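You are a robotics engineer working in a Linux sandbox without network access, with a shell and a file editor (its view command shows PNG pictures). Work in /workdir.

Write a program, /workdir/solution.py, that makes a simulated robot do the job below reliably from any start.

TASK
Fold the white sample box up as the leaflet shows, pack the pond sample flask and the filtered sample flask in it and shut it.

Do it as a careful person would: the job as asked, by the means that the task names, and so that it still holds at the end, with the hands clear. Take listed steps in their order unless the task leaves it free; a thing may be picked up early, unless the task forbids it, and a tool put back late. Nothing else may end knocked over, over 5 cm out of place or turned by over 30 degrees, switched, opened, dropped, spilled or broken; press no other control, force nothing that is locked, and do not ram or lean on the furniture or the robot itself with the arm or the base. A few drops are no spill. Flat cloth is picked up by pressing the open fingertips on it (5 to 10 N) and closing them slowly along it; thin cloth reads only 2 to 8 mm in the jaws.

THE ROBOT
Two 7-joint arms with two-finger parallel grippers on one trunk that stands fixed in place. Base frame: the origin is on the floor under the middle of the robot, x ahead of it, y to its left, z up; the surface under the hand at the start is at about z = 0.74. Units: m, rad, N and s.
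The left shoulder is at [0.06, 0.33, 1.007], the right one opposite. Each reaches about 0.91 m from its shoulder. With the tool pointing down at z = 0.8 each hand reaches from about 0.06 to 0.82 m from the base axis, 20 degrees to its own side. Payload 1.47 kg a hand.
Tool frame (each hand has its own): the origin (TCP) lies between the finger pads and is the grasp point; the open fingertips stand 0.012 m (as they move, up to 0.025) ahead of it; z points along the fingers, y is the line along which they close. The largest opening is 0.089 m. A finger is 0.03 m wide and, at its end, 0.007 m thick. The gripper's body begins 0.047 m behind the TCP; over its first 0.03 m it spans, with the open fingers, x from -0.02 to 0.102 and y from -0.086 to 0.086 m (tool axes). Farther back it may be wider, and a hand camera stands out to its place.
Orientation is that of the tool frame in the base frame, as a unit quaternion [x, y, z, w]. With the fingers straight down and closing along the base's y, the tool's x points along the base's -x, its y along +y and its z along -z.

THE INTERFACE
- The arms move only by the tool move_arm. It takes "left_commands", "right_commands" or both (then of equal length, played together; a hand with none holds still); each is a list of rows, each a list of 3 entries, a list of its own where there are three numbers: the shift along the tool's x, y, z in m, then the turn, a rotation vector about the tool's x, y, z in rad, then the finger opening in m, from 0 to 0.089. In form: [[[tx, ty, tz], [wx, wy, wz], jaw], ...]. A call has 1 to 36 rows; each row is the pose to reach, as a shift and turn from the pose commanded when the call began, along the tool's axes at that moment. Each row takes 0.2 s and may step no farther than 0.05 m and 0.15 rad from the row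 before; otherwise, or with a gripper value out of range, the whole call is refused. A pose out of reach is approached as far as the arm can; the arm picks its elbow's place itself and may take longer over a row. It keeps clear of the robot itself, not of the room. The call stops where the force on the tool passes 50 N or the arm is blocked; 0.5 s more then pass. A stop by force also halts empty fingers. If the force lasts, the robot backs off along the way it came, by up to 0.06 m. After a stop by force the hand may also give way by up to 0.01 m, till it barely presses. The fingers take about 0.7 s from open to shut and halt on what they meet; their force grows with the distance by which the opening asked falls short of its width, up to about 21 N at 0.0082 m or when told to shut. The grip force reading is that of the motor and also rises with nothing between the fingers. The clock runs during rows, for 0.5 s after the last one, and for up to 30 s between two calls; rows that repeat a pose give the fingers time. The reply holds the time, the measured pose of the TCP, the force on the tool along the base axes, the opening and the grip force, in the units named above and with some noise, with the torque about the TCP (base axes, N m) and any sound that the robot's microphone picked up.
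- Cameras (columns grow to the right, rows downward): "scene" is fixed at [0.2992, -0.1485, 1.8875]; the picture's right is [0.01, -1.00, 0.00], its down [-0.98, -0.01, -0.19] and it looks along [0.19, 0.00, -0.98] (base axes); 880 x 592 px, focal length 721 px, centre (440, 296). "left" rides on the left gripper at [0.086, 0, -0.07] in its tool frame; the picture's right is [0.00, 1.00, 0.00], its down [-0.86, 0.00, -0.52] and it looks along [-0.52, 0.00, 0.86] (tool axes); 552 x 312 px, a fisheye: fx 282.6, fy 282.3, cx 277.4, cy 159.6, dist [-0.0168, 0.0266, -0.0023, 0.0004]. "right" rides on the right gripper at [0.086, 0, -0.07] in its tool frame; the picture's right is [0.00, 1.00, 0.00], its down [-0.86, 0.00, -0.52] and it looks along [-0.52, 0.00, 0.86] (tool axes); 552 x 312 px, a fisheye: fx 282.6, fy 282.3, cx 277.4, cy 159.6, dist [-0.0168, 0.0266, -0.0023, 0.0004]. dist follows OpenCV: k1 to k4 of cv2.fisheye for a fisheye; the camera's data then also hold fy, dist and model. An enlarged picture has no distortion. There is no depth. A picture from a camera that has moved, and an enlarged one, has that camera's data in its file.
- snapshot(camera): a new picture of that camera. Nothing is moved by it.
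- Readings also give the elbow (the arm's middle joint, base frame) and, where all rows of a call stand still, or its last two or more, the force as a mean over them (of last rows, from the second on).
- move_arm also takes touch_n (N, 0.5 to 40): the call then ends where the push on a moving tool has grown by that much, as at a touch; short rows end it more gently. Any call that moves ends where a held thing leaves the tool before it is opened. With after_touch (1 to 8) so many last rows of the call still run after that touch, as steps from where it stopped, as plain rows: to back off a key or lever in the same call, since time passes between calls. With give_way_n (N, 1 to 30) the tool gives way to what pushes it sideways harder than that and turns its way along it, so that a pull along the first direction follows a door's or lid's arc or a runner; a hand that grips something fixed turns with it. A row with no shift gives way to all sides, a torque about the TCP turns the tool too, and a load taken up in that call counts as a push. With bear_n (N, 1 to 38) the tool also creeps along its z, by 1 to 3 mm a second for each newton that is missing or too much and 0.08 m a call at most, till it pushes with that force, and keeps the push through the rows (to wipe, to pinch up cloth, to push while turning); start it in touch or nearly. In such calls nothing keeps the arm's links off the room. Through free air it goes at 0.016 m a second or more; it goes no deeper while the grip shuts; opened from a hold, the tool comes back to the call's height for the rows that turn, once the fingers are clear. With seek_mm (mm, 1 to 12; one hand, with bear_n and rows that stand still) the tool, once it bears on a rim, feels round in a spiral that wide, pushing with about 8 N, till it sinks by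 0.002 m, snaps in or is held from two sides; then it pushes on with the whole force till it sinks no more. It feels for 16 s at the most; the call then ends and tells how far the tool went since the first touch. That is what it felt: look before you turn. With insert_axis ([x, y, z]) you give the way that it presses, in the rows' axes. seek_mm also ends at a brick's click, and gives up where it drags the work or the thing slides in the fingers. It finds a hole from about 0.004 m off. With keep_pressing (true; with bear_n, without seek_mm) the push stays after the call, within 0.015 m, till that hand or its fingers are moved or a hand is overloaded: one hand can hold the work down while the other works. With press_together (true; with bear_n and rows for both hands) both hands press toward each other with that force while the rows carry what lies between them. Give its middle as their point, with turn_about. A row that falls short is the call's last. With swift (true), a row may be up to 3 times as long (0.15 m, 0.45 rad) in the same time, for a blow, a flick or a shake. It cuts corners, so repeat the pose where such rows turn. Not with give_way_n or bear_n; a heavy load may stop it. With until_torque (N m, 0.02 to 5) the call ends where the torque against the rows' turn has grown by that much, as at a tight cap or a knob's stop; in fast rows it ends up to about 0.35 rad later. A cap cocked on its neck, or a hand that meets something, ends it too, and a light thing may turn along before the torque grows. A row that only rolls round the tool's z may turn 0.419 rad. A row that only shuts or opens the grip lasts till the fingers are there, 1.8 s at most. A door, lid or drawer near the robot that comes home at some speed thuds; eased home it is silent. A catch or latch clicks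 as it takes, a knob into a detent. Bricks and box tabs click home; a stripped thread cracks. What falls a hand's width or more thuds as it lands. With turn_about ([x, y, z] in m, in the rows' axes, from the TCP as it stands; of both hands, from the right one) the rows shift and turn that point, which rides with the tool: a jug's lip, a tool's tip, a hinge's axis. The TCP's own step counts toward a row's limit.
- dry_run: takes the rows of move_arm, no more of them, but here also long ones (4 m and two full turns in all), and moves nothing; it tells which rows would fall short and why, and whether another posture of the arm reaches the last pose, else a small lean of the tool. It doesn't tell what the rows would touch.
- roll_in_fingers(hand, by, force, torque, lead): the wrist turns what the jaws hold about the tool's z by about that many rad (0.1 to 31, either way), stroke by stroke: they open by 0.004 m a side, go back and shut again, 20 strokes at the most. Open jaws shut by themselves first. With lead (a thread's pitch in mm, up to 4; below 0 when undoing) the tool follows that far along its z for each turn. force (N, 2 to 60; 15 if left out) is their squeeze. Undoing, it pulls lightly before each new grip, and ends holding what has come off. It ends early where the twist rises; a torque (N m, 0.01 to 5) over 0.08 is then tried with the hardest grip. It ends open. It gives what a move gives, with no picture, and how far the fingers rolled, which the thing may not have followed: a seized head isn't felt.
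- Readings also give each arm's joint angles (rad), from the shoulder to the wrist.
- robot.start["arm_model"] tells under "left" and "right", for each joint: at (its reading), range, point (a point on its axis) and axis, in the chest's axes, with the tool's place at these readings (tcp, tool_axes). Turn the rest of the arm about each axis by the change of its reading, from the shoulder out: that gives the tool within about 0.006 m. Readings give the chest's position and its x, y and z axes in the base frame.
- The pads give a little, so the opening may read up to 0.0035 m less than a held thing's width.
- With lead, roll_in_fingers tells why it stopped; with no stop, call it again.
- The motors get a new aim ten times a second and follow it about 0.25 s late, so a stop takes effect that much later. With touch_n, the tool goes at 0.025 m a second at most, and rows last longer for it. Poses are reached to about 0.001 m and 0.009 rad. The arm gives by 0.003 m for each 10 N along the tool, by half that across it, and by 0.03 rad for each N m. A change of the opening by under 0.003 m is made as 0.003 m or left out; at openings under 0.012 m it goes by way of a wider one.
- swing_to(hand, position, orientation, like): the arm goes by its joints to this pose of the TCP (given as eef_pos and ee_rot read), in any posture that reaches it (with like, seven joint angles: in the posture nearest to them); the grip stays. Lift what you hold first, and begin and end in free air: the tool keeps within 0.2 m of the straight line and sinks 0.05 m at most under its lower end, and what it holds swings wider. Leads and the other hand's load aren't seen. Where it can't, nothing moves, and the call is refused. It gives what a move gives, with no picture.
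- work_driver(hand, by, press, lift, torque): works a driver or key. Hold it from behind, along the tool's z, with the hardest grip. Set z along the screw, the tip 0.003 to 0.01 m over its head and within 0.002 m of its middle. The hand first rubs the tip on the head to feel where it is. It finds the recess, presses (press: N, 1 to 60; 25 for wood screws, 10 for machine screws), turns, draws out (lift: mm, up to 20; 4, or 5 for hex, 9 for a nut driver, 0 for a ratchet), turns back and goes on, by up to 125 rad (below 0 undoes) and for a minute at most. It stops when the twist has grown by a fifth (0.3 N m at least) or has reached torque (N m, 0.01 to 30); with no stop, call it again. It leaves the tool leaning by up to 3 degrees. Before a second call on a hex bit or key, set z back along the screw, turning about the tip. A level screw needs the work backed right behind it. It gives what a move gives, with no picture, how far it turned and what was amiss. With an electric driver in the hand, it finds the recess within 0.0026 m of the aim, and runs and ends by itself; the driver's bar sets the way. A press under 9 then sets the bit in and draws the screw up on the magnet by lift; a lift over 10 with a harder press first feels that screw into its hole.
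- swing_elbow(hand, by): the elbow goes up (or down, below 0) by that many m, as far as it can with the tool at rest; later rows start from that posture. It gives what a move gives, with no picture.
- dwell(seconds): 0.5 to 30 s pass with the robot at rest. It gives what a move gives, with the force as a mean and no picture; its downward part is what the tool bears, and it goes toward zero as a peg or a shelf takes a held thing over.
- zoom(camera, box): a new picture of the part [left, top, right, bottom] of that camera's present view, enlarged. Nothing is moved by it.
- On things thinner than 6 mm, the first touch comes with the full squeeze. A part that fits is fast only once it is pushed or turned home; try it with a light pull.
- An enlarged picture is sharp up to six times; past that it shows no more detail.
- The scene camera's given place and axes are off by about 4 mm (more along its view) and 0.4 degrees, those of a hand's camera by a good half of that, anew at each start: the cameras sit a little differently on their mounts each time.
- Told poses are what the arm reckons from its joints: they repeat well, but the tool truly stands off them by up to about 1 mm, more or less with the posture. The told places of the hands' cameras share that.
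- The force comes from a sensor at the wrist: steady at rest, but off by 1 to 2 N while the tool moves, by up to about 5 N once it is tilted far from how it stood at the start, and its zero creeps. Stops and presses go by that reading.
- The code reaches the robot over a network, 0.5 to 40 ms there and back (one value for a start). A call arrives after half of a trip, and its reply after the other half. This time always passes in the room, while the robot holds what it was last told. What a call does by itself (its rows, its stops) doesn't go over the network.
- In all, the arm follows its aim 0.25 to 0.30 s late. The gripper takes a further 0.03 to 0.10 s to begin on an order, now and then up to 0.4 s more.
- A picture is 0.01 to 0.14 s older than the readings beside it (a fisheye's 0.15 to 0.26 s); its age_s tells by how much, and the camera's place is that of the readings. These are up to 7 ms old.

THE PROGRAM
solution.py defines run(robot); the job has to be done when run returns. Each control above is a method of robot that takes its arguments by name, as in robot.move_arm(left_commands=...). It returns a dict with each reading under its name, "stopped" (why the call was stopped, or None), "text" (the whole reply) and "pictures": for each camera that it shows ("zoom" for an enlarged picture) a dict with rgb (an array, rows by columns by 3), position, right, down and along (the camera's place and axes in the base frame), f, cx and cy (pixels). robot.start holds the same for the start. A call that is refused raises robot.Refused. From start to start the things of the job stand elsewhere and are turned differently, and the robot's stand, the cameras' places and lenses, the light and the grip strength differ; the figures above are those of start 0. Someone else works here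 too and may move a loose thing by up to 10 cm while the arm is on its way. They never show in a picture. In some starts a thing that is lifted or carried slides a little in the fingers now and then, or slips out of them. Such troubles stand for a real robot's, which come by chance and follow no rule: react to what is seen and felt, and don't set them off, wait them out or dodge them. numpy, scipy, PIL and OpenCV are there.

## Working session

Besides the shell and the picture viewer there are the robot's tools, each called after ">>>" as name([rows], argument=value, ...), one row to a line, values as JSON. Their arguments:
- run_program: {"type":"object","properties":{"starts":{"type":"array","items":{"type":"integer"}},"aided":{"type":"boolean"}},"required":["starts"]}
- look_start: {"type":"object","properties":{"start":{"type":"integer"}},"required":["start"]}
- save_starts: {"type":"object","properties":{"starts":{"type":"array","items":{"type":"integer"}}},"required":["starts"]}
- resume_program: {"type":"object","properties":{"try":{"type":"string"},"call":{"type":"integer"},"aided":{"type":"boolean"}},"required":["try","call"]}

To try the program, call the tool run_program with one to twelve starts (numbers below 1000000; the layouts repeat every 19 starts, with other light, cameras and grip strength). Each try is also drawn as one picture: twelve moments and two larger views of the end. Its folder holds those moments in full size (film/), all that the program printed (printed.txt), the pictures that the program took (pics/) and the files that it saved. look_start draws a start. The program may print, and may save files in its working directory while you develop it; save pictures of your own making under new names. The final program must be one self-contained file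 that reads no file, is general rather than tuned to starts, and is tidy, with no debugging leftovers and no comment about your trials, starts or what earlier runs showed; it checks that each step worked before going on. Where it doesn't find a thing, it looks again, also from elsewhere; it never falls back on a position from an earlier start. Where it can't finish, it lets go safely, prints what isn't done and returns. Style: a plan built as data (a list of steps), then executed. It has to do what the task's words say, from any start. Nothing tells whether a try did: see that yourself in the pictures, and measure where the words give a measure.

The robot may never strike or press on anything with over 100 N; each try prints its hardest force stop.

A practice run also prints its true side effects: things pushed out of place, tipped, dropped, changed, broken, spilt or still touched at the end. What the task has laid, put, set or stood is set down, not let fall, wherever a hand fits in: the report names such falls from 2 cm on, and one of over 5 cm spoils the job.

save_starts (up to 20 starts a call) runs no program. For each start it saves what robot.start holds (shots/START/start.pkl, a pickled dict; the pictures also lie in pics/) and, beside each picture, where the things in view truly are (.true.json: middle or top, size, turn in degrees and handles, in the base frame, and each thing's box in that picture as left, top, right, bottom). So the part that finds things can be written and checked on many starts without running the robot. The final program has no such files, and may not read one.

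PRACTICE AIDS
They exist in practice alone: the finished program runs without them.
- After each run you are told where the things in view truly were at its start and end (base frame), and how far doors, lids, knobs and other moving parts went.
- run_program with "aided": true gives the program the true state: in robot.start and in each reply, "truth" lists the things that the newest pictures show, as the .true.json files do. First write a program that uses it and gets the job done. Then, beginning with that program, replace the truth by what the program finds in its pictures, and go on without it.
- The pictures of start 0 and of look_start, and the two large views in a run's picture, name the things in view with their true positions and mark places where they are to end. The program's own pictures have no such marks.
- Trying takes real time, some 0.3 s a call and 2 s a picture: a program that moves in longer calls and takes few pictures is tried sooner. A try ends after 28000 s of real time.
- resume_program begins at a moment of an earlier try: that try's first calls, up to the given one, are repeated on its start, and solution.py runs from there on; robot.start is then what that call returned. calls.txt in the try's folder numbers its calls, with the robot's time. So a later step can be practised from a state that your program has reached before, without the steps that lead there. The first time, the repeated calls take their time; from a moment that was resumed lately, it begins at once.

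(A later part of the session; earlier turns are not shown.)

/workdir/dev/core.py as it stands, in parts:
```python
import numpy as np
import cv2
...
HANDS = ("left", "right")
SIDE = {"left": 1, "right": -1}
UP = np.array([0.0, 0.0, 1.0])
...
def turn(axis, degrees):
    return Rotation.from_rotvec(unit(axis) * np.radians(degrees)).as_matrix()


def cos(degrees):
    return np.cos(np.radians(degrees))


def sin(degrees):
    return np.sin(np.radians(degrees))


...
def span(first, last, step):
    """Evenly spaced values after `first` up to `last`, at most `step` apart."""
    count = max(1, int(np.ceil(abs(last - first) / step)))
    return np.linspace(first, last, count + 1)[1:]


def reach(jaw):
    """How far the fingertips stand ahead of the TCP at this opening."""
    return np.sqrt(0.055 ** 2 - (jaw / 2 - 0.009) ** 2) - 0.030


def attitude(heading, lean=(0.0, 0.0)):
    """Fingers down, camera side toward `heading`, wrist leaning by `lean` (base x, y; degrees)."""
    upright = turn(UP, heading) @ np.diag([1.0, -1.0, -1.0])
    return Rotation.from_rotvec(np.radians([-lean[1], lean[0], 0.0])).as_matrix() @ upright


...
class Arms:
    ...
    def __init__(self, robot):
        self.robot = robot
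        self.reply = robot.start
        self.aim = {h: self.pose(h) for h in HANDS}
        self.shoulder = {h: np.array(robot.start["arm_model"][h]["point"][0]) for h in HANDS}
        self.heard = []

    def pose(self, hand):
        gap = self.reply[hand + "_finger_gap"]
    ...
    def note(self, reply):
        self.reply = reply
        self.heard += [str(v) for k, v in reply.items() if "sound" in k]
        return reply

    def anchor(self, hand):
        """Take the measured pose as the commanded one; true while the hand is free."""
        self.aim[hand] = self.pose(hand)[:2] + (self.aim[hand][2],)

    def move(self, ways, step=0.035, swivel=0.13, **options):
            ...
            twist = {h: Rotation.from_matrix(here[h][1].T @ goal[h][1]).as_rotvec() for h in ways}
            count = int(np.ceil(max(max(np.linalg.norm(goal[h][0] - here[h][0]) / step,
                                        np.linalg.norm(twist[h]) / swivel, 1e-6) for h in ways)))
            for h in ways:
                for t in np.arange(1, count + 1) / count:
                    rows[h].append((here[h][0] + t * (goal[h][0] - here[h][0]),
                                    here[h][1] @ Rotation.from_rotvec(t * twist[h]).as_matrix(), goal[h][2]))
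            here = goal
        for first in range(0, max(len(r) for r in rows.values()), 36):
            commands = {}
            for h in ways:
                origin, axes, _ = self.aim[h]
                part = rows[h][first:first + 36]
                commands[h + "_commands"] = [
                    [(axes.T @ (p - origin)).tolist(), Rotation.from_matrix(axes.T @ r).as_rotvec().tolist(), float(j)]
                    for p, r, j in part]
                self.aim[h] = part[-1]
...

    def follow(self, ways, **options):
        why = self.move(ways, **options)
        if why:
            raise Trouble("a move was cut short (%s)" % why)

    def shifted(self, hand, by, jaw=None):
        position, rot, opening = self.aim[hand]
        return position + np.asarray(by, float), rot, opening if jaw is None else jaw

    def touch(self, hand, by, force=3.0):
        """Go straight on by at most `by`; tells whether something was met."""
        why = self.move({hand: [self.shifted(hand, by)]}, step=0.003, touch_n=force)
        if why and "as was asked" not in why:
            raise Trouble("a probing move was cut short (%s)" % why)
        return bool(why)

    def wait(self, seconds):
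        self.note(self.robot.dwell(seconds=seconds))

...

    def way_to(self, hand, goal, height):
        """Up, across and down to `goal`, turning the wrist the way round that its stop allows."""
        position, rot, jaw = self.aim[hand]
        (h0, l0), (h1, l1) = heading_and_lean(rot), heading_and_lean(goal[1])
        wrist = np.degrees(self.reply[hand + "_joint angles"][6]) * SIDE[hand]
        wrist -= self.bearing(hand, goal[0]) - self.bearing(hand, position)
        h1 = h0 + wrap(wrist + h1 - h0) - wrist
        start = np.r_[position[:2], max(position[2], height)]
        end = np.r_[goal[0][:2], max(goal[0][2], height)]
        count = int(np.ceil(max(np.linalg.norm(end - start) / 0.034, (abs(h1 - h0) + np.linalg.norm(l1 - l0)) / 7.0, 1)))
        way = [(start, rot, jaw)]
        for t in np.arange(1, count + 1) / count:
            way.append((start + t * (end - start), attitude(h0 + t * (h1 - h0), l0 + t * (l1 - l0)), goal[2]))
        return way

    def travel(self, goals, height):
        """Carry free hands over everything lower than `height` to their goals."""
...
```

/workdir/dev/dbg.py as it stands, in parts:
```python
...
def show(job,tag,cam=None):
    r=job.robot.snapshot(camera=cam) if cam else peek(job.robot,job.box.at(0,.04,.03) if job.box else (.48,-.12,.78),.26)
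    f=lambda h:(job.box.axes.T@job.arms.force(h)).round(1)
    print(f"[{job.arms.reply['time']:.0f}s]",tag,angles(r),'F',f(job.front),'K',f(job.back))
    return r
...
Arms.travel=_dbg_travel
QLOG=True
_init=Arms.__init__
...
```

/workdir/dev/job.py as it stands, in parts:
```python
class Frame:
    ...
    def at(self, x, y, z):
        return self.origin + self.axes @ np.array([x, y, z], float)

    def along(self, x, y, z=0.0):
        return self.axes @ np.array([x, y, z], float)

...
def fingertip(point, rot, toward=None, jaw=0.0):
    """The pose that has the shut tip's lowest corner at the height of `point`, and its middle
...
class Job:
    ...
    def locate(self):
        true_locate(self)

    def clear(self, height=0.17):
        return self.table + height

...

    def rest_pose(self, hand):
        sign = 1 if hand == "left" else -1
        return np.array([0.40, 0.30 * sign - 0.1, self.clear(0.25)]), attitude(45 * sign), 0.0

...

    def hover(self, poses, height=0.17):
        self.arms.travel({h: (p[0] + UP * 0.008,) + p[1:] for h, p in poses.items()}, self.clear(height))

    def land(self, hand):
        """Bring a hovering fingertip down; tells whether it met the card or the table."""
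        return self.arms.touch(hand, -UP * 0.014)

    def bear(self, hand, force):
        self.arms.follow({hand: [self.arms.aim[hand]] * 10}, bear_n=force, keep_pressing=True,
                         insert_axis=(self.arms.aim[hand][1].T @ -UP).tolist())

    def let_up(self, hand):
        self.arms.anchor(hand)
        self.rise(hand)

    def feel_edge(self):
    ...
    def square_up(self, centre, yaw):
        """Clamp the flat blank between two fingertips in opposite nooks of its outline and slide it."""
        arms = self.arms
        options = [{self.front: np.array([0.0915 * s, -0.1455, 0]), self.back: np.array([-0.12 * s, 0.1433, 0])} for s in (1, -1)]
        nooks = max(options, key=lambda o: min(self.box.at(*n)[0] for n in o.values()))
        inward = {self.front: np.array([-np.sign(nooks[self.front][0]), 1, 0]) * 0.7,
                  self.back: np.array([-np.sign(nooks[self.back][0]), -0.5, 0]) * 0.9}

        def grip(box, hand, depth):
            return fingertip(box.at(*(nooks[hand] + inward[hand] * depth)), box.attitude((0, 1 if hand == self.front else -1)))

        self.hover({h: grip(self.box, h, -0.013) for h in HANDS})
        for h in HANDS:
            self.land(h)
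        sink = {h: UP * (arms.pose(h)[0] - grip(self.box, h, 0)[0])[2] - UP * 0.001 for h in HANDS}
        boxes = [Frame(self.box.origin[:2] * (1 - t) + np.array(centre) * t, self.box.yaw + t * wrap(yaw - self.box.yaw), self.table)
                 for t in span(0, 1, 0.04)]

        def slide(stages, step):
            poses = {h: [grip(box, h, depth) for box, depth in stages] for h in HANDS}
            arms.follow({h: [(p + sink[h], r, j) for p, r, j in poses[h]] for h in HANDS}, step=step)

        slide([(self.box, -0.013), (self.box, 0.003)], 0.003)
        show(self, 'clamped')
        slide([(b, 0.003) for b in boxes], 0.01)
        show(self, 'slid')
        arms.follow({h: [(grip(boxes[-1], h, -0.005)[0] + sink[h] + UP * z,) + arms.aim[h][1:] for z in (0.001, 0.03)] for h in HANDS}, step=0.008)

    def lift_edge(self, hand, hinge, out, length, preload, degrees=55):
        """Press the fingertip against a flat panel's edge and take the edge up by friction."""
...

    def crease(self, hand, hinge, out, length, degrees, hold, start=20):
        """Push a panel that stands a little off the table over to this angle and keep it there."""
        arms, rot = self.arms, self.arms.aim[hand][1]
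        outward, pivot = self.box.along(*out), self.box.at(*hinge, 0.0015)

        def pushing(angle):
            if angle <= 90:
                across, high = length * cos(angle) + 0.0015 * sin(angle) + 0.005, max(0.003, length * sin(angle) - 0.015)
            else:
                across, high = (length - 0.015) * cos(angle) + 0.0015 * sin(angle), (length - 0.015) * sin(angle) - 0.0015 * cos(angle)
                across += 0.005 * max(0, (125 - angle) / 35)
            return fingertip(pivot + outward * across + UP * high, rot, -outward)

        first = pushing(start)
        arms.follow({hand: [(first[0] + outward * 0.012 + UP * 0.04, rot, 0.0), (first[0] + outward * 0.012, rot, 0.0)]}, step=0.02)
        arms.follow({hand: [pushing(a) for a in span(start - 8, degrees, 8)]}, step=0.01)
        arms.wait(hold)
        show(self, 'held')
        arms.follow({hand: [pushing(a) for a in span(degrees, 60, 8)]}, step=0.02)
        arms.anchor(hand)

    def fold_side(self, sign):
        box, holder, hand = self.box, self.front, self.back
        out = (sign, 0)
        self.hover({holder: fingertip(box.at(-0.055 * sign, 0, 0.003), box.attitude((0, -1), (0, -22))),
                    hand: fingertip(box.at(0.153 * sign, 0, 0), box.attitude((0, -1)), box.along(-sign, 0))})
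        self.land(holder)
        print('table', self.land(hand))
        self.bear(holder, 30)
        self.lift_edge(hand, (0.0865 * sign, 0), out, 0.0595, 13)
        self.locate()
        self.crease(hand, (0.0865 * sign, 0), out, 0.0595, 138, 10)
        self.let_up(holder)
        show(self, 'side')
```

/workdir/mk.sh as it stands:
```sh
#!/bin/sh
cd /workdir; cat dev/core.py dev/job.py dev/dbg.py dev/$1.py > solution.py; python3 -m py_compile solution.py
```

```bash
cd /workdir && python3 - <<'E'
s=open('dev/core.py').read()
s=s.replace('''    def way_to(''','''    def straighten(self, hand, bearing, wrist):
        """Swing a free hand half a metre out from its shoulder with the elbow straight up."""
        position = [*(self.shoulder[hand][:2] + 0.5 * np.array([cos(bearing), sin(bearing)])), 1.0]
        like = [-SIDE[hand] * np.radians(bearing), 0.08, 0.0, 1.85, 0.0, 1.21, SIDE[hand] * np.radians(wrist)]
        self.note(self.robot.swing_to(hand=hand, position=np.array(position).tolist(), like=np.array(like).tolist(),
                                      orientation=Rotation.from_matrix(attitude(bearing + wrist)).as_quat().tolist()))
        self.anchor(hand)

    def way_to(''')
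open('dev/core.py','w').write(s)
s=open('dev/job.py').read()
a=s.index('    def rest_pose'); b=s.index('    def hover')
s=s[:a]+'''    def withdraw(self):
        """Both hands up and apart, each over its own end of the box."""
        ends = {self.front: -1, self.back: 1}
        self.arms.travel({h: (self.box.at(0, 0.02 + 0.16 * s, 0.19), self.box.attitude((0, s)), 0.0) for h, s in ends.items()}, self.clear())

'''+s[b:]
s=s.replace("def crease(self, hand, hinge, out, length, degrees, hold, start=20):","def crease(self, hand, rot, hinge, out, length, degrees, hold, start=20):")
s=s.replace("arms, rot = self.arms, self.arms.aim[hand][1]\n        outward, pivot","arms = self.arms\n        outward, pivot")
s=s.replace("self.crease(hand, (0.0865 * sign, 0), out, 0.0595, 138, 10)","self.crease(hand, box.attitude((0, 1), (0, 15)), (0.0865 * sign, 0), out, 0.0595, 141, 10)")
s=s.replace("box.at(0.153 * sign, 0, 0), box.attitude((0, -1))","box.at(0.153 * sign, 0, 0), box.attitude((0, 1))")
s=s.replace("box.at(-0.055 * sign, 0, 0.003)","box.at(-0.045 * sign, 0, 0.003)")
s+='''
    def fold_ears(self, end, degrees=145, slope=80):
        """Turn in both ears at one end of the box with the fingers as a fork."""
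        arms, box = self.arms, self.box
        hand, holder = (self.front, self.back) if end < 0 else (self.back, self.front)
        self.hover({holder: fingertip(box.at(0, 0.19 if end < 0 else -0.17, 0.003), box.attitude((0, -end)), jaw=0.07)})
        self.land(holder)
        self.bear(holder, 20)
        for sign in (1, -1):
            axis = box.along(sign * cos(slope), 0, sin(slope))
            foot = box.at(0.0865 * sign, 0.068 * end, 0.0015)
            upright = box.attitude((0, end * sign), (sign * (90 - slope), 0))
            way_round = np.sign(np.cross(box.along(0, end), box.along(-sign, 0))[2])

            def fork(angle, jaw, slack=0.0, height=0.044):
                tip = foot + axis * height + turn(axis, way_round * angle) @ box.along(0, 0.041 * end)
                return tip + axis * reach(jaw), turn(axis, way_round * (angle + slack)) @ upright, jaw

            arms.travel({hand: fork(0, 0.035, height=0.075)}, self.clear(0.12))
            arms.follow({hand: [fork(0, 0.035), fork(0, 0.02), fork(0, 0.008), fork(0, 0.008)]}, step=0.015)
            show(self, 'fork')
            arms.follow({hand: [fork(a, 0.008, 10) for a in span(0, degrees, 7)]})
            show(self, 'turned')
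            arms.wait(8)
            arms.follow({hand: [fork(a, 0.008) for a in span(degrees, 88, 7)] + [fork(88, 0.03)] * 2 + [fork(88, 0.03, height=0.08)]}, step=0.015)
            arms.anchor(hand)
            show(self, 'ear')
        self.let_up(holder)
'''
open('dev/job.py','w').write(s)
E
cat > dev/t1.py <<'E'
def run(robot):
    j=Job(robot)
    j.arms.straighten('left',-10,90); j.arms.straighten('right',-5,-90); print([j.arms.reply[h+'_joint angles'] for h in HANDS])
    j.locate(); j.feel_edge(); print('edge',j.edge,robot.start and j.arms.reply['right_joint angles'])
    j.locate(); j.square_up([j.edge+.115,-.16],180); show(j,'end')
    for f,a in ((j.fold_side,-1),(j.fold_side,1),(j.fold_ears,-1),(j.fold_ears,1)):
        j.locate(); j.withdraw(); j.locate(); f(a)
    j.withdraw(); show(j,'end')
E
./mk.sh t1
```

```text
(no output)
```

>>> run_program(starts=[1], aided=true)

```text
start 1: the program crashed; ended at 202 s after 97 calls; force stops 0; side effects: sample box lid is still touched; sample box left front ear is still touched; picture: runs/019_start1/film.png
truly, at the start (base frame, m): white sample box middle [0.579, -0.029, 0.741], turned 144.0 degrees; pond sample flask middle [0.485, 0.226, 0.749], turned 130.0 degrees; white sample box inside top [0.578, -0.03, 0.743], turned 144.0 degrees; filtered sample flask middle [0.749, 0.177, 0.749], turned -43.0 degrees; white sample box lid middle [0.464, -0.189, 0.741], turned to -0.0 degrees (shut 90.0, open 0.0); white sample box right lid wing middle [0.377, -0.131, 0.741], turned to 0.0 degrees (shut 90.0, open 0.0); white sample box back wall middle [0.52, -0.111, 0.741], turned to -0.0 degrees (shut 90.0, open 0.0); white sample box right back ear middle [0.428, -0.041, 0.741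], turned to 0.0 degrees (shut 90.0, open 0.0); white sample box lid flap middle [0.411, -0.263, 0.741], turned to -0.0 degrees (shut 90.0, open 0.0); white sample box left lid wing middle [0.547, -0.252, 0.741], turned to 0.0 degrees (shut 90.0, open 0.0); white sample box right side middle [0.484, 0.039, 0.741], turned to -0.0 degrees (shut 90.0, open 0.0); white sample box left back ear middle [0.616, -0.175, 0.741], turned to 0.0 degrees (shut 90.0, open 0.0); white sample box left side middle [0.673, -0.096, 0.741], turned to -0.0 degrees (shut 90.0, open 0.0); white sample box front wall middle [0.638, 0.054, 0.741], turned to -0.0 degrees (shut 90.0, open 0.0); white sample box right front ear middle [0.541, 0.118, 0.741], turned to -0.0 degrees (shut 90.0, open 0.0); white sample box wall top middle [0.657, 0.081, 0.741], turned to -0.0 degrees (shut 90.0, open 0.0)
truly, at the end (base frame, m): white sample box middle [0.506, -0.165, 0.742], turned 180.0 degrees; pond sample flask middle [0.485, 0.226, 0.749], turned 130.0 degrees; white sample box inside top [0.506, -0.166, 0.743], turned 180.0 degrees; filtered sample flask middle [0.749, 0.177, 0.749], turned -43.0 degrees; white sample box lid middle [0.505, -0.362, 0.741], turned to 0.1 degrees (shut 90.0, open 0.0); white sample box left front ear middle [0.577, -0.117, 0.774], turned to 134.2 degrees (shut 90.0, open 0.0); white sample box left side middle [0.598, -0.165, 0.771], turned to 80.2 degrees (shut 90.0, open 0.0); white sample box back wall middle [0.506, -0.266, 0.741], turned to -0.1 degrees (shut 90.0, open 0.0); white sample box lid flap middle [0.505, -0.453, 0.741], turned to 0.1 degrees (shut 90.0, open 0.0); white sample box left lid wing middle [0.609, -0.366, 0.741], turned to 0.1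 degrees (shut 90.0, open 0.0); white sample box right lid wing middle [0.401, -0.365, 0.742], turned to 0.2 degrees (shut 90.0, open 0.0); white sample box front wall middle [0.507, -0.064, 0.742], turned to 0.0 degrees (shut 90.0, open 0.0); white sample box left back ear middle [0.598, -0.263, 0.771], turned to -1.1 degrees (shut 90.0, open 0.0); white sample box right back ear middle [0.412, -0.262, 0.77], turned to -1.0 degrees (shut 90.0, open 0.0); white sample box wall top middle [0.507, -0.031, 0.742], turned to 0.0 degrees (shut 90.0, open 0.0); white sample box right front ear middle [0.441, -0.094, 0.777], turned to 85.7 degrees (shut 90.0, open 0.0)
truly, parts that move: white sample box lid turns from 90 (shut) to 0 (open) degrees: -0 at the start, -0.1 to 0.1 on the way, 0.1 at the end; white sample box right lid wing turns from 90 (shut) to 0 (open) degrees: 0 at the start, 0 to 0.2 on the way, 0.2 at the end; white sample box back wall turns from 90 (shut) to 0 (open) degrees: -0 at the start, -0.1 to 0.1 on the way, -0.1 at the end; white sample box right back ear turns from 90 (shut) to 0 (open) degrees: 0 at the start, -4.1 to 0.1 on the way, -1 at the end; white sample box lid flap turns from 90 (shut) to 0 (open) degrees: -0 at the start, -0 to 0.1 on the way, 0.1 at the end; white sample box left lid wing turns from 90 (shut) to 0 (open) degrees: 0 at the start, 0 to 0.1 on the way, 0.1 at the end; white sample box right side turns from 90 (shut) to 0 (open) degrees: -0 at the start, -0.1 to 136.7 on the way, 76.1 at the end; white sample box left back ear turns from 90 (shut) to 0 (open) degrees: 0 at the start, -3.1 to 0.1 on the way, -1.1 at the end
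, -1.4, 2.2, -0.5, 1.1, 1.9]]
   q [[0.6, 0.8, 0.1, 1.5, 0.4, 0.6, 2.0], [1.6, -0.1, -1.1, 2.8, -0.1, 0.4, 2.2]]
table False
[130s] in LS=80 LFE=-1 LBE=-1 box=[0.51, -0.167, 0.741] 179.0 t0 F [ 0.2 -3.  28.4] K [14.8  0.9  6.5]
[134s] pivot RS=56 LS=80 LFE=-1 LBE=-1 box=[0.512, -0.167, 0.741] 179.0 t0 F [-2.3 -1.8 28.8] K [17.   5.8 18.4]
   !! hands 2 mm apart at 16/17
[152s] held RS=137 LS=80 RFE=-4 LFE=-1 RBE=-4 LBE=-1 box=[0.512, -0.167, 0.741] 179.0 t0 F [-1.4 -2.2 29.4] K [3.3 0.5 3.5]
   !! hands 3 mm apart at 0/11
[156s] side RS=81 LS=80 RFE=-1 LFE=-1 RBE=-1 LBE=-1 box=[0.506, -0.165, 0.741] 180.0 t0 F [-0.1 -0.2 -0.3] K [-0.3 -0.   0.8]
   q [[0.7, 0.4, -0.1, 1.7, 0.0, 1.1, 2.2], [1.5, -0.3, -1.4, 2.2, -0.4, 1.1, 1.9]]
   q [[2.1, -0.5, -2.1, 2.3, -0.8, 0.7, 2.1]]
   q [[0.9, 0.3, -0.0, 2.1, -0.2, 0.6, 2.6]]
[172s] fork RS=81 RFE=-1 RBE=-1 LBE=-1 box=[0.506, -0.165, 0.742] 180.0 t0 F [-0.1  0.1 -0.4] K [ 5.   0.8 19.4]
[177s] turned RS=79 RFE=145 RBE=-1 LBE=-1 box=[0.506, -0.165, 0.742] 180.0 t0 F [-0.   0.4 -0.6] K [ 4.6  0.8 19.6]
[190s] ear RS=76 RFE=86 RBE=-1 LBE=-1 box=[0.506, -0.165, 0.742] 180.0 t0 F [-0.1  0.1 -0.3] K [ 4.6  0.7 19.4]
   q [[0.4, 1.1, 0.5, 0.7, -0.3, 1.5, -0.9]]
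[197s] fork LS=80 LFE=-1 RBE=-1 LBE=-1 box=[0.506, -0.165, 0.742] 180.0 t0 F [ 0.1  0.  -0.2] K [ 4.8  0.7 19.5]
   note: left hand out of reach, approached as far as the arm can = row 22 (row 22: the arm is stretched; short by 0.003 m and 0.052 rad)
   stop: left hand out of reach, approached as far as the arm can: row 22 (row 22: the arm is stretched; short by 0.003 m and 0.052 rad) [[0.661, 1.26, 0.091, 0.476, 0.028, 1.541, 1.649]]
Traceback (most recent call last):
  File "solution.py", line 455, in run
    j.locate(); j.withdraw(); j.locate(); f(a)
                                          ~^^^
  File "solution.py", line 361, in fold_ears
    arms.follow({hand: [fork(a, 0.008, 10) for a in span(0, degrees, 7)]})
    ~~~~~~~~~~~^^^^^^^^^^^^^^^^^^^^^^^^^^^^^^^^^^^^^^^^^^^^^^^^^^^^^^^^^^^
  File "solution.py", line 124, in follow
    raise Trouble("a move was cut short (%s)" % why)
<run_path>.Trouble: a move was cut short (left hand out of reach, approached as far as the arm can: row 22 (row 22: the arm is stretched; short by 0.003 m and 0.052 rad))
```

```bash
cd /workdir && head -22 runs/019_start1/printed.txt | cut -c1-220; cat runs/019_start1/calls.txt | tr '\n' ';' | sed 's/ s move_arm//g'
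```

```text
[[0.194, 0.079, -0.017, 1.852, -0.002, 1.21, 1.569], [0.084, 0.082, -0.178, 1.85, 0.014, 1.208, 1.559]]
   q [[0.5, -1.4, -1.4, 3.1, -1.4, 1.4, -1.0]]
edge 0.386 [1.255, -1.3, -1.436, 2.669, -1.328, 1.389, -0.791]
   q [[0.1, 0.6, 0.3, 1.9, -0.2, 0.7, -1.7], [2.3, -1.1, -1.9, 1.8, -1.2, 1.2, -0.1]]
[48s] clamped  box=[0.578, -0.029, 0.742] 144.0 t0 F [ 3.4 -2.5  3.8] K [-2.9  2.8  3.2]
[54s] slid  box=[0.501, -0.159, 0.742] 180.0 t0 F [ 4.9 -5.6  5.6] K [-4.9  0.2  2. ]
[56s] end  box=[0.501, -0.16, 0.742] 180.0 t0 F [-0.1  0.1 -0.2] K [ 0.1  0.2 -0.6]
   q [[0.7, 0.3, -0.0, 1.7, 0.0, 1.1, 2.2], [1.4, -0.3, -1.4, 2.2, -0.4, 1.0, 1.9]]
   q [[0.7, 0.6, 0.2, 1.9, 0.4, 0.4, 2.0], [2.8, -1.0, -2.3, 1.5, -0.8, 1.0, 2.3]]
table True
[80s] in LS=1 box=[0.502, -0.163, 0.741] 180.0 t0 F [ 8.1 -8.  29.6] K [-13.6  -1.5   0.1]
[85s] pivot LS=56 box=[0.502, -0.163, 0.741] 180.0 t0 F [ 7.8 -7.5 29.1] K [-7.3  1.1  5.4]
   !! hands 2 mm apart at 16/17
[104s] held LS=136 LFE=-3 LBE=-3 box=[0.503, -0.164, 0.741] 180.0 t0 F [ 7.2 -6.6 28.7] K [-4.6  0.6  2. ]
   !! hands 5 mm apart at 0/11
[108s] side LS=80 LFE=-1 LBE=-1 box=[0.502, -0.162, 0.742] 180.0 t0 F [-0.1  0.1 -0.2] K [-0.5  0.2  0.1]
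   q [[0.7, 0.3, -0.0, 1.7, 0.0, 1.1, 2.2], [1.5, -0.4, -1.4, 2.2, -0.5, 1.1, 1.9]]
   q [[0.6, 0.8, 0.1, 1.5, 0.4, 0.6, 2.0], [1.6, -0.1, -1.1, 2.8, -0.1, 0.4, 2.2]]
table False
[130s] in LS=80 LFE=-1 LBE=-1 box=[0.51, -0.167, 0.741] 179.0 t0 F [ 0.2 -3.  28.4] K [14.8  0.9  6.5]
[134s] pivot RS=56 LS=80 LFE=-1 LBE=-1 box=[0.512, -0.167, 0.741] 179.0 t0 F [-2.3 -1.8 28.8] K [17.   5.8 18.4]
   !! hands 2 mm apart at 16/17
1 5.4 s swing_to;2 10.8 s swing_to;3 10.8 s zoom;4 17.0;5 19.2;6 21.8;7 29.5;8 32.8;9 33.9;10 34.0 s zoom;11 41.3;12 43.2;13 44.7;14 46.1;15 48.1;16 48.1 s zoom;17 53.8;18 53.8 s zoom;19 55.6;20 55.6 s zoom;21 55.6 s zoom;22 62.2;23 62.9;24 62.9 s zoom;25 65.4;26 67.3;27 68.8;28 70.3;29 72.9;30 74.8;31 75.9;32 77.0;33 78.2;34 79.3;35 80.5;36 80.5 s zoom;37 84.8;38 84.8 s zoom;39 87.2;40 87.2 s zoom;41 88.9;42 93.1;43 103.6 s dwell;44 103.6 s zoom;45 106.4;46 107.7;47 107.7 s zoom;48 107.7 s zoom;49 110.5;50 112.0;51 112.1 s zoom;52 114.6;53 116.3;54 117.8;55 119.3;56 121.8;57 123.1;58 124.3;59 125.4;60 126.5;61 127.7;62 128.8;63 129.9;64 129.9 s zoom;65 134.3;66 134.3 s zoom;67 135.9;68 135.9 s zoom;69 137.6;70 141.8;71 152.3 s dwell;72 152.3 s zoom;73 155.0;74 156.2;75 156.2 s zoom;76 156.2 s zoom;77 159.1;78 159.8;79 159.8 s zoom;80 161.3;81 163.1;82 164.5;83 167.0;84 168.6;85 169.3;86 171.8;87 171.8 s zoom;88 177.0;89 177.0 s zoom;90 185.5 s dwell;91 189.7;92 189.7 s zoom;93 193.8;94 194.6;95 197.2;96 197.2 s zoom;97 202.2;
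```

View /workdir/runs/019_start1/film.png

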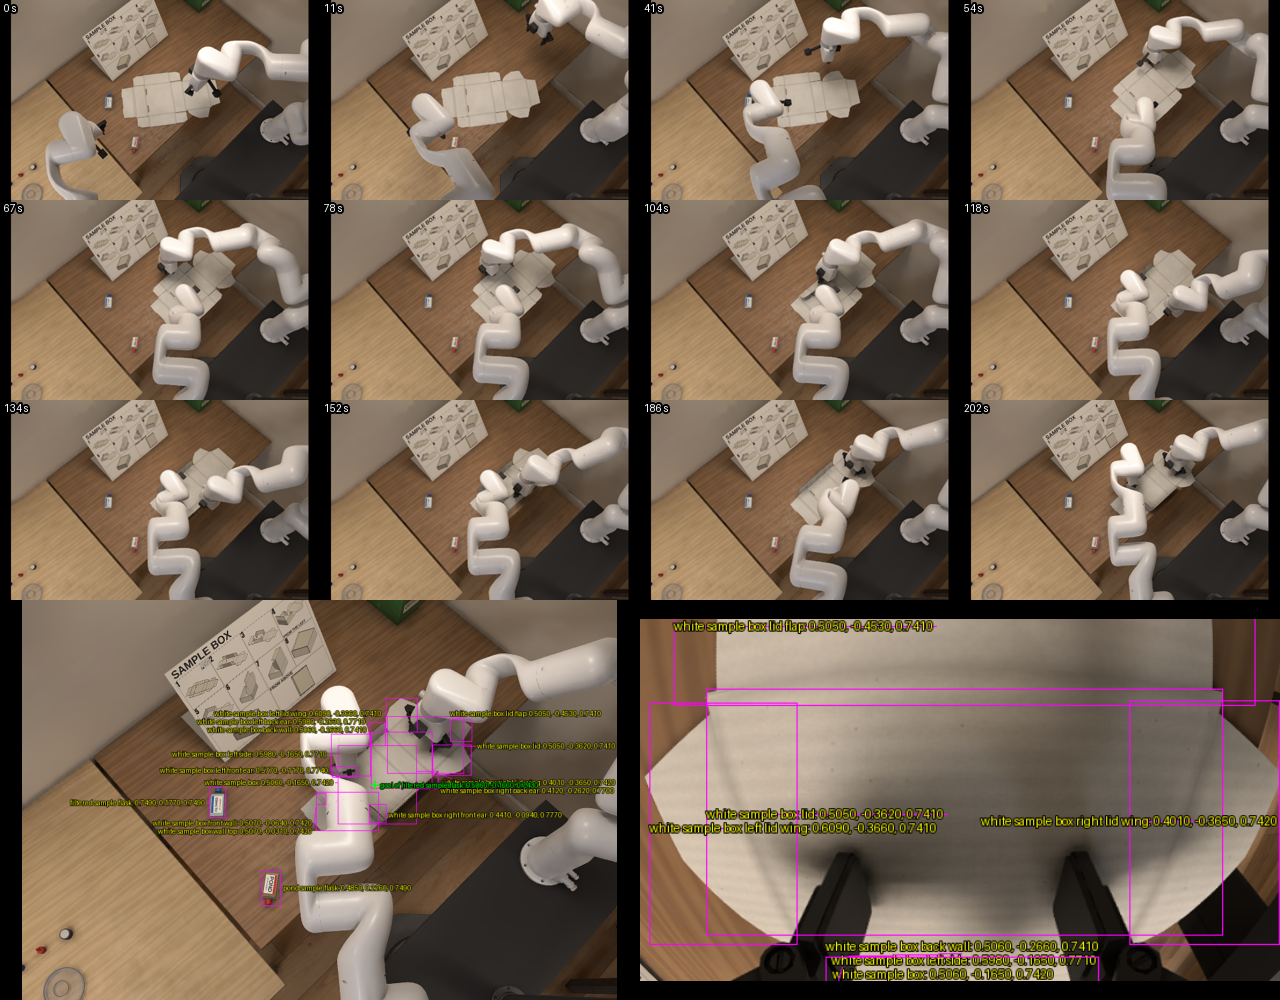

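```bash
cd /workdir && ls runs/002*/pics runs/003*/pics | head -30; ls pics | head; python3 -c "
from PIL import Image
import glob
for f in ['a.png','b.png']: print(f,Image.open(f).size)"
```

```text
runs/002_start10/pics:
000_left.json
000_left.png
000_right.json
000_right.png
000_scene.json
000_scene.png
001_zoom.json
001_zoom.png
002_zoom.json
002_zoom.png
003_zoom.json
003_zoom.png
004_zoom.json
004_zoom.png

runs/003_start17/pics:
000_left.json
000_left.png
000_right.json
000_right.png
000_scene.json
000_scene.png
002_zoom.json
002_zoom.png
007_zoom.json
007_zoom.png
011_zoom.json
011_zoom.png
014_zoom.json
a.png (1820, 1188)
b.png (1400, 1050)
```

View /workdir/runs/002_start10/pics/001_zoom.png

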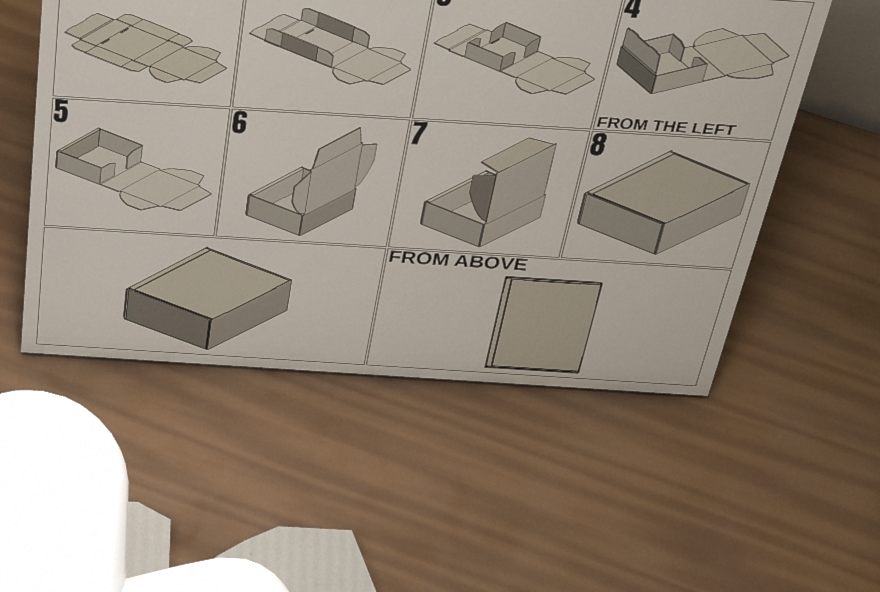

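```bash
cd /workdir && python3 - <<'E'
s=open('dev/job.py').read()
s=s.replace('''        return self.arms.touch(hand, -UP * 0.014)
''','''        if self.arms.touch(hand, -UP * 0.014):
            return True
        self.arms.follow({hand: [self.arms.shifted(hand, UP * 0.005)]})
        return False
''')
s=s.replace("(0, 15)), (0.0865 * sign, 0), out","(0, 15)), (0.0865 * sign, 0.028), out")
s=s.replace("upright = box.attitude((0, end * sign), (sign * (90 - slope), 0))","upright = box.attitude((0, end * sign))")
s=s.replace("return tip + axis * reach(jaw), turn(axis, way_round * (angle + slack)) @ upright, jaw","return tip + UP * reach(jaw), turn(UP, way_round * (angle + slack)) @ upright, jaw")
s=s.replace("degrees=145, slope=80","degrees=148, slope=84")
s+='''
    def fold_front(self):
        """Raise the front wall, roll the inner wall over the ears and pinch it till its tabs are in."""
        arms, box, hand, holder = self.arms, self.box, self.front, self.back
        self.hover({holder: fingertip(box.at(0, 0.045, 0.003), box.attitude((-1, 0), (0, 17))),
                    hand: fingertip(box.at(0, -0.202, 0), box.attitude((-1, 0)), box.along(0, 1))})
        self.land(holder)
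        self.land(hand)
        self.bear(holder, 30)
        self.lift_edge(hand, (0, -0.0715), (0, -1), 0.1235, 8, 42)
        show(self, 'rest')
        self.locate()
        box = self.box

        def inner_finger(y, z, jaw, lean, depth=0.0):
            """The pose with the tip of the finger nearer the lid here, `depth` behind its pad."""
            rot = box.attitude((-1, 0), (0, -lean))
            across = rot[:, 1] * np.sign(rot[:, 1] @ box.along(0, 1))
            return box.at(0, y, z) - rot[:, 2] * reach(jaw) - across * (jaw / 2 + depth), rot, jaw

        def raising(a):
            return inner_finger(-0.0715 - 0.1235 * cos(a), max(0.014, 0.1235 * sin(a) - 0.022), 0.05, 10, 0.011)

        def rolling(b):
            y, z = -0.068 + 0.036 * sin(b) - 0.005 * cos(b), 0.057 + 0.036 * cos(b) + 0.005 * sin(b)
            jaw = min(0.05, y + 0.0745 + max(0, 110 - b) * 0.003)
            return inner_finger(y, z, jaw if jaw > 0.013 else 0.013, np.interp(b, [110, 170], [10, 0]), np.interp(b, [60, 100], [0.007, 0]))

        first = raising(0)
        arms.follow({hand: [(first[0] + box.along(0, -0.015, z),) + first[1:] for z in (0.06, 0.0)]}, step=0.02)
        for lo, hi in ((8, 50), (50, 75), (75, 90)):
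            arms.follow({hand: [raising(a) for a in span(lo, hi, 4)]}, step=0.01)
            show(self, 'a%d' % hi)
        for lo, hi in ((0, 30), (30, 60), (60, 90), (90, 120), (120, 150), (150, 175)):
            arms.follow({hand: [rolling(b) for b in span(lo, hi, 5)]}, step=0.01)
            show(self, 'b%d' % hi)
        arms.follow({hand: [inner_finger(-0.068, 0.022, 0.0, 0)] * 5})
        show(self, 'pinch'); print(arms.reply[hand + '_finger_gap'], arms.reply['text'])
        arms.follow({hand: [inner_finger(-0.068 + 0.015, z, 0.03, 0) for z in (0.022, 0.022, 0.022, 0.1)]}, step=0.015)
        self.let_up(holder)
        show(self, 'front')
'''
open('dev/job.py','w').write(s)
s=open('dev/dbg.py').read()
s+='''
def resumed(robot,edge=.386):
    j=Job(robot); j.edge=edge; j.locate(); return j
'''
s=s.replace("QLOG=True","QLOG=False")
open('dev/dbg.py','w').write(s)
E
cat > dev/t2.py <<'E'
def run(robot):
    j=resumed(robot)
    for f,a in ((j.fold_ears,[-1]),(j.fold_ears,[1]),(j.fold_front,[])):
        j.locate(); j.withdraw(); j.locate(); f(*a)
    j.withdraw(); show(j,'end')
E
./mk.sh t2
```

```text
(no output)
```

>>> resume_program(try="019_start1", call=78, aided=true)

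```text
start 1: the program crashed; ended at 214 s after 27 calls; force stops 0; side effects: sample box lid is still touched; sample box left front ear is still touched; picture: runs/020_start1/film.png
truly, at the start (base frame, m): white sample box middle [0.579, -0.029, 0.741], turned 144.0 degrees; pond sample flask middle [0.485, 0.226, 0.749], turned 130.0 degrees; white sample box inside top [0.578, -0.03, 0.743], turned 144.0 degrees; filtered sample flask middle [0.749, 0.177, 0.749], turned -43.0 degrees; white sample box lid middle [0.464, -0.189, 0.741], turned to -0.0 degrees (shut 90.0, open 0.0); white sample box right lid wing middle [0.377, -0.131, 0.741], turned to 0.0 degrees (shut 90.0, open 0.0); white sample box back wall middle [0.52, -0.111, 0.741], turned to -0.0 degrees (shut 90.0, open 0.0); white sample box right back ear middle [0.428, -0.041, 0.741], turned to 0.0 degrees (shut 90.0, open 0.0); white sample box lid flap middle [0.411, -0.263, 0.741], turned to -0.0 degrees (shut 90.0, open 0.0); white sample box left lid wing middle [0.547, -0.252, 0.741], turned to 0.0 degrees (shut 90.0, open 0.0); white sample box right side middle [0.484, 0.039, 0.741], turned to -0.0 degrees (shut 90.0, open 0.0); white sample box left back ear middle [0.616, -0.175, 0.741], turned to 0.0 degrees (shut 90.0, open 0.0); white sample box left side middle [0.673, -0.096, 0.741], turned to -0.0 degrees (shut 90.0, open 0.0); white sample box front wall middle [0.638, 0.054, 0.741], turned to -0.0 degrees (shut 90.0, open 0.0); white sample box right front ear middle [0.541, 0.118, 0.741], turned to -0.0 degrees (shut 90.0, open 0.0); white sample box wall top middle [0.657, 0.081, 0.741], turned to -0.0 degrees (shut 90.0, open 0.0)
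truly, at the end (base frame, m): white sample box middle [0.506, -0.165, 0.742], turned 180.0 degrees; pond sample flask middle [0.485, 0.226, 0.749], turned 130.0 degrees; white sample box inside top [0.506, -0.166, 0.743], turned 180.0 degrees; filtered sample flask middle [0.749, 0.177, 0.749], turned -43.0 degrees; white sample box lid middle [0.505, -0.362, 0.741], turned to 0.7 degrees (shut 90.0, open 0.0); white sample box left front ear middle [0.576, -0.115, 0.775], turned to 128.0 degrees (shut 90.0, open 0.0); white sample box left side middle [0.598, -0.165, 0.771], turned to 79.3 degrees (shut 90.0, open 0.0); white sample box back wall middle [0.506, -0.266, 0.742], turned to -0.9 degrees (shut 90.0, open 0.0); white sample box lid flap middle [0.505, -0.453, 0.741], turned to 0.1 degrees (shut 90.0, open 0.0); white sample box left lid wing middle [0.609, -0.366, 0.742], turned to 0.1 degrees (shut 90.0, open 0.0); white sample box right lid wing middle [0.401, -0.365, 0.742], turned to 0.1 degrees (shut 90.0, open 0.0); white sample box front wall middle [0.507, -0.063, 0.742], turned to 0.4 degrees (shut 90.0, open 0.0); white sample box left back ear middle [0.598, -0.263, 0.771], turned to -1.1 degrees (shut 90.0, open 0.0); white sample box wall top middle [0.507, -0.031, 0.742], turned to 0.0 degrees (shut 90.0, open 0.0); white sample box right front ear middle [0.443, -0.095, 0.776], turned to 87.6 degrees (shut 90.0, open 0.0); white sample box right back ear middle [0.413, -0.262, 0.771], turned to -1.0 degrees (shut 90.0, open 0.0)
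truly, parts that move: white sample box lid turns from 90 (shut) to 0 (open) degrees: -0 at the start, -0.1 to 1.1 on the way, 0.7 at the end; white sample box right lid wing turns from 90 (shut) to 0 (open) degrees: 0 at the start, 0 to 0.1 on the way, 0.1 at the end; white sample box back wall turns from 90 (shut) to 0 (open) degrees: -0 at the start, -1.5 to 0.1 on the way, -0.9 at the end; white sample box right back ear turns from 90 (shut) to 0 (open) degrees: 0 at the start, -4.1 to 0.1 on the way, -1 at the end; white sample box lid flap turns from 90 (shut) to 0 (open) degrees: -0 at the start, -0 to 0.1 on the way, 0.1 at the end; white sample box left lid wing turns from 90 (shut) to 0 (open) degrees: 0 at the start, 0 to 0.1 on the way, 0.1 at the end; white sample box right side turns from 90 (shut) to 0 (open) degrees: -0 at the start, -0.1 to 136.7 on the way, 79.2 at the end; white sample box left back ear turns from 90 (shut) to 0 (open) degrees: 0 at the start, -3.1 to 0.1 on the way, -1.1 at the end
[174s] fork RS=82 RFE=3 RBE=-1 LBE=-1 box=[0.506, -0.165, 0.742] 180.0 t0 F [ 0.4 -0.5 -0.1] K [ 5.   0.7 19.3]
[179s] turned RS=84 RFE=148 RBE=-1 LBE=-1 BW=-1 box=[0.506, -0.165, 0.742] 180.0 t0 F [-0.2  1.7  0.7] K [ 4.9  0.4 19.3]
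[192s] ear RS=79 RFE=88 RBE=-1 LBE=-1 box=[0.506, -0.165, 0.742] 180.0 t0 F [ 0.1  0.2 -0.2] K [ 4.8  0.4 19.4]
[199s] fork LS=82 LFE=2 RBE=-1 LBE=-1 box=[0.506, -0.165, 0.742] 180.0 t0 F [-0.6 -0.   0. ] K [ 4.8  0.5 18.9]
[204s] turned LS=84 RFE=88 LFE=148 RBE=-1 LBE=-1 BW=-2 LID=1 box=[0.506, -0.165, 0.742] 180.0 t0 F [-0.   1.9 -0.2] K [ 4.3  0.3 19.6]
   stop: stopped in row 5 (left hand): the held thing left the tool; the commanded pose is now the measured one [[0.709, 0.916, 0.035, 1.121, -0.031, 1.105, 1.492]]
Traceback (most recent call last):
  File "solution.py", line 499, in run
    j.locate(); j.withdraw(); j.locate(); f(*a)
                                          ~^^^^
  File "solution.py", line 367, in fold_ears
    arms.follow({hand: [fork(a, 0.008) for a in span(degrees, 88, 7)] + [fork(88, 0.03)] * 2 + [fork(88, 0.03, height=0.08)]}, step=0.015)
    ~~~~~~~~~~~^^^^^^^^^^^^^^^^^^^^^^^^^^^^^^^^^^^^^^^^^^^^^^^^^^^^^^^^^^^^^^^^^^^^^^^^^^^^^^^^^^^^^^^^^^^^^^^^^^^^^^^^^^^^^^^^^^^^^^^^^^^
  File "solution.py", line 124, in follow
    raise Trouble("a move was cut short (%s)" % why)
<run_path>.Trouble: a move was cut short (stopped in row 5 (left hand): the held thing left the tool; the commanded pose is now the measured one)
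```

```bash
cd /workdir && python3 - <<'E'
s=open('dev/core.py').read()
a=s.index('        for first in range(0, max(len(r)'); b=s.index('    def follow')
s=s[:a]+'''        first = 0
        while first < max(len(r) for r in rows.values()):
            commands = {}
            for h in ways:
                origin, axes, _ = self.aim[h]
                part = rows[h][first:first + 36]
                commands[h + "_commands"] = [
                    [(axes.T @ (p - origin)).tolist(), Rotation.from_matrix(axes.T @ r).as_rotvec().tolist(), float(j)]
                    for p, r, j in part]
                self.aim[h] = part[-1]
            reply = self.note(self.robot.move_arm(**commands, **options))
            why = reply["stopped"] or next((k for k in reply if "out of reach" in k), None)
            if why:
                for h in ways:
                    self.anchor(h)
                if self.carrying or "held thing left" not in why:
                    return why
            first += int(re.search(r"row (\\d+)", why).group(1)) if why else 36
        return None

'''+s[b:]
s=s.replace("import numpy as np","import re\n\nimport numpy as np",1).replace("        self.heard = []\n","        self.heard = []\n        self.carrying = False\n")
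open('dev/core.py','w').write(s)
E
./mk.sh t2
```

```text
(no output)
```

>>> resume_program(try="019_start1", call=78, aided=true)

```text
start 1: the program ran to its end; ended at 340 s after 103 calls; force stops 0; side effects: none; picture: runs/021_start1/film.png
truly, at the start (base frame, m): white sample box middle [0.579, -0.029, 0.741], turned 144.0 degrees; pond sample flask middle [0.485, 0.226, 0.749], turned 130.0 degrees; white sample box inside top [0.578, -0.03, 0.743], turned 144.0 degrees; filtered sample flask middle [0.749, 0.177, 0.749], turned -43.0 degrees; white sample box lid middle [0.464, -0.189, 0.741], turned to -0.0 degrees (shut 90.0, open 0.0); white sample box right lid wing middle [0.377, -0.131, 0.741], turned to 0.0 degrees (shut 90.0, open 0.0); white sample box back wall middle [0.52, -0.111, 0.741], turned to -0.0 degrees (shut 90.0, open 0.0); white sample box right back ear middle [0.428, -0.041, 0.741], turned to 0.0 degrees (shut 90.0, open 0.0); white sample box lid flap middle [0.411, -0.263, 0.741], turned to -0.0 degrees (shut 90.0, open 0.0); white sample box left lid wing middle [0.547, -0.252, 0.741], turned to 0.0 degrees (shut 90.0, open 0.0); white sample box right side middle [0.484, 0.039, 0.741], turned to -0.0 degrees (shut 90.0, open 0.0); white sample box left back ear middle [0.616, -0.175, 0.741], turned to 0.0 degrees (shut 90.0, open 0.0); white sample box left side middle [0.673, -0.096, 0.741], turned to -0.0 degrees (shut 90.0, open 0.0); white sample box front wall middle [0.638, 0.054, 0.741], turned to -0.0 degrees (shut 90.0, open 0.0); white sample box right front ear middle [0.541, 0.118, 0.741], turned to -0.0 degrees (shut 90.0, open 0.0); white sample box wall top middle [0.657,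 0.081, 0.741], turned to -0.0 degrees (shut 90.0, open 0.0)
truly, at the end (base frame, m): white sample box middle [0.509, -0.165, 0.741], turned 180.0 degrees; pond sample flask middle [0.485, 0.226, 0.749], turned 130.0 degrees; filtered sample flask middle [0.749, 0.177, 0.749], turned -43.0 degrees; white sample box right front ear middle [0.445, -0.096, 0.776], turned to 88.0 degrees (shut 90.0, open 0.0); white sample box left front ear middle [0.572, -0.096, 0.776], turned to 87.6 degrees (shut 90.0, open 0.0); white sample box wall top middle [0.509, -0.031, 0.743], turned to -1.1 degrees (shut 90.0, open 0.0); white sample box lid middle [0.508, -0.362, 0.742], turned to -0.0 degrees (shut 90.0, open 0.0); white sample box inner wall middle [0.509, 0.001, 0.742], turned to -0.9 degrees (shut 90.0, open 0.0); white sample box front wall middle [0.509, -0.064, 0.742], turned to 1.0 degrees (shut 90.0, open 0.0); white sample box left back ear middle [0.572, -0.234, 0.776], turned to 87.9 degrees (shut 90.0, open 0.0); white sample box right back ear middle [0.445, -0.234, 0.776], turned to 88.2 degrees (shut 90.0, open 0.0); white sample box back wall middle [0.508, -0.266, 0.742], turned to 0.0 degrees (shut 90.0, open 0.0); white sample box left lid wing middle [0.612, -0.366, 0.742], turned to 0.1 degrees (shut 90.0, open 0.0); white sample box right lid wing middle [0.404, -0.365, 0.742], turned to 0.1 degrees (shut 90.0, open 0.0); white sample box lid flap middle [0.508, -0.454, 0.742], turned to 0.1 degrees (shut 90.0, open 0.0); white sample box right side middle [0.416, -0.165, 0.771], turned to 78.9 degrees (shut 90.0, open 0.0)
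truly, parts that move: white sample box lid turns from 90 (shut) to 0 (open) degrees: -0 at the start, -0.2 to 0.5 on the way, -0 at the end; white sample box right lid wing turns from 90 (shut) to 0 (open) degrees: 0 at the start, 0 to 0.2 on the way, 0.1 at the end; white sample box back wall turns from 90 (shut) to 0 (open) degrees: -0 at the start, -0.7 to 0.2 on the way, 0 at the end; white sample box right back ear turns from 90 (shut) to 0 (open) degrees: 0 at the start, -1 to 149.1 on the way, 88.2 at the end; white sample box lid flap turns from 90 (shut) to 0 (open) degrees: -0 at the start, -0 to 0.1 on the way, 0.1 at the end; white sample box left lid wing turns from 90 (shut) to 0 (open) degrees: 0 at the start, 0 to 0.1 on the way, 0.1 at the end; white sample box right side turns from 90 (shut) to 0 (open) degrees: -0 at the start, -0 to 84.4 on the way, 78.9 at the end; white sample box left back ear turns from 90 (shut) to 0 (open) degrees: 0 at the start, -1.1 to 148.6 on the way, 87.9 at the end
5, 0.741] 180.0 t0 F [ 0.2  0.1 -0.2] K [ 6.5  3.9 28.4]
[317s] a90 RS=79 LS=79 RFE=88 LFE=88 RBE=88 LBE=88 FW=1 WT=-1 IW=-1 box=[0.509, -0.165, 0.741] 180.0 t0 F [-0.1 -0.4 -0.4] K [ 6.3  3.7 28.3]
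[319s] b30 RS=79 LS=79 RFE=88 LFE=88 RBE=88 LBE=88 FW=1 WT=-1 IW=-1 box=[0.509, -0.165, 0.741] 180.0 t0 F [-0.2  0.2 -0.2] K [ 7.   4.  28.9]
[320s] b60 RS=79 LS=79 RFE=88 LFE=88 RBE=88 LBE=88 FW=1 WT=-1 IW=-1 box=[0.509, -0.165, 0.741] 180.0 t0 F [ 0.1 -0.1 -0.3] K [ 6.4  3.8 28.4]
[322s] b90 RS=79 LS=79 RFE=88 LFE=88 RBE=88 LBE=88 FW=1 WT=-1 IW=-1 box=[0.509, -0.165, 0.741] 180.0 t0 F [-0.1 -0.1 -0.1] K [ 5.9  3.7 28.3]
[324s] b120 RS=79 LS=79 RFE=88 LFE=88 RBE=88 LBE=88 FW=1 WT=-1 IW=-1 box=[0.509, -0.165, 0.741] 180.0 t0 F [ 0.3  0.  -0.6] K [ 6.2  3.8 28.7]
   !! hands 18 mm apart at 3/6
[326s] b150 RS=79 LS=79 RFE=88 LFE=88 RBE=88 LBE=88 FW=1 WT=-1 IW=-1 box=[0.51, -0.164, 0.741] 180.0 t0 F [-0.   0.1 -0.2] K [ 6.3  3.3 30.3]
   !! hands 18 mm apart at 0/5
[328s] b175 RS=79 LS=79 RFE=88 LFE=88 RBE=88 LBE=88 FW=1 WT=-1 IW=-1 box=[0.51, -0.164, 0.741] 180.0 t0 F [ 0.  -0.1 -0.2] K [ 6.1  3.2 30. ]
[330s] pinch RS=79 LS=79 RFE=88 LFE=88 RBE=88 LBE=88 FW=1 WT=-1 IW=-1 box=[0.51, -0.164, 0.741] 180.0 t0 F [ 0.  -0.1 -0.2] K [ 6.   3.1 30.1]
0.0 time: 329.6
left_eef_pos: [0.5095, -0.0975, 0.7866]
left_ee_rot: [1.0, -0.001, -0.001, 0.002]
left_wrist_force: [-0.3, 0.2, -0.4]
left_mean force: [-0.01, 0.14, -0.18]
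left_moment: [-0.03, -0.04, 0.0]
left_finger_gap: 0.0
left_grasp_force: 22.7
left_joint angles: [0.714, 0.717, 0.056, 1.552, -0.042, 0.873, 0.782]
left_elbow: [0.2339, 0.176, 1.193]
right_eef_pos: [0.509, -0.2171, 0.7664]
right_ee_rot: [0.989, -0.001, 0.004, -0.15]
right_wrist_force: [-6.0, -3.2, 30.0]
right_mean force: [-6.05, -3.11, 30.08]
right_still pressing with: 30
right_moment: [0.11, 0.17, 0.06]
right_finger_gap: 0.0
right_grasp_force: 22.7
right_joint angles: [2.086, -0.846, -1.977, 2.265, -0.827, 0.642, 0.665]
right_elbow: [0.2171, -0.509, 1.186]
left joints allow a turn about the tool's z of: [4.363, -2.793]
chest position: [-0.0005, 0.0002, 1.007]
chest axes: [[1.0, 0.0, 0.0006], [0.0, 1.0, -0.0002], [-0.0006, 0.0002, 1.0]]
   !! hands 18 mm apart at 0/4
[334s] front RS=79 LS=79 RFE=88 LFE=88 RBE=88 LBE=88 FW=1 WT=-1 box=[0.509, -0.165, 0.741] 180.0 t0 F [ 0.  -0.1 -0.4] K [0.1 0.3 0.3]
   !! hands 16 mm apart at 0/17
[340s] end RS=79 RFE=88 LFE=88 RBE=88 LBE=88 FW=1 WT=-1 box=[0.509, -0.165, 0.741] 180.0 t0 F [ 0.2  0.  -0.3] K [0.5 0.1 0.4]
```

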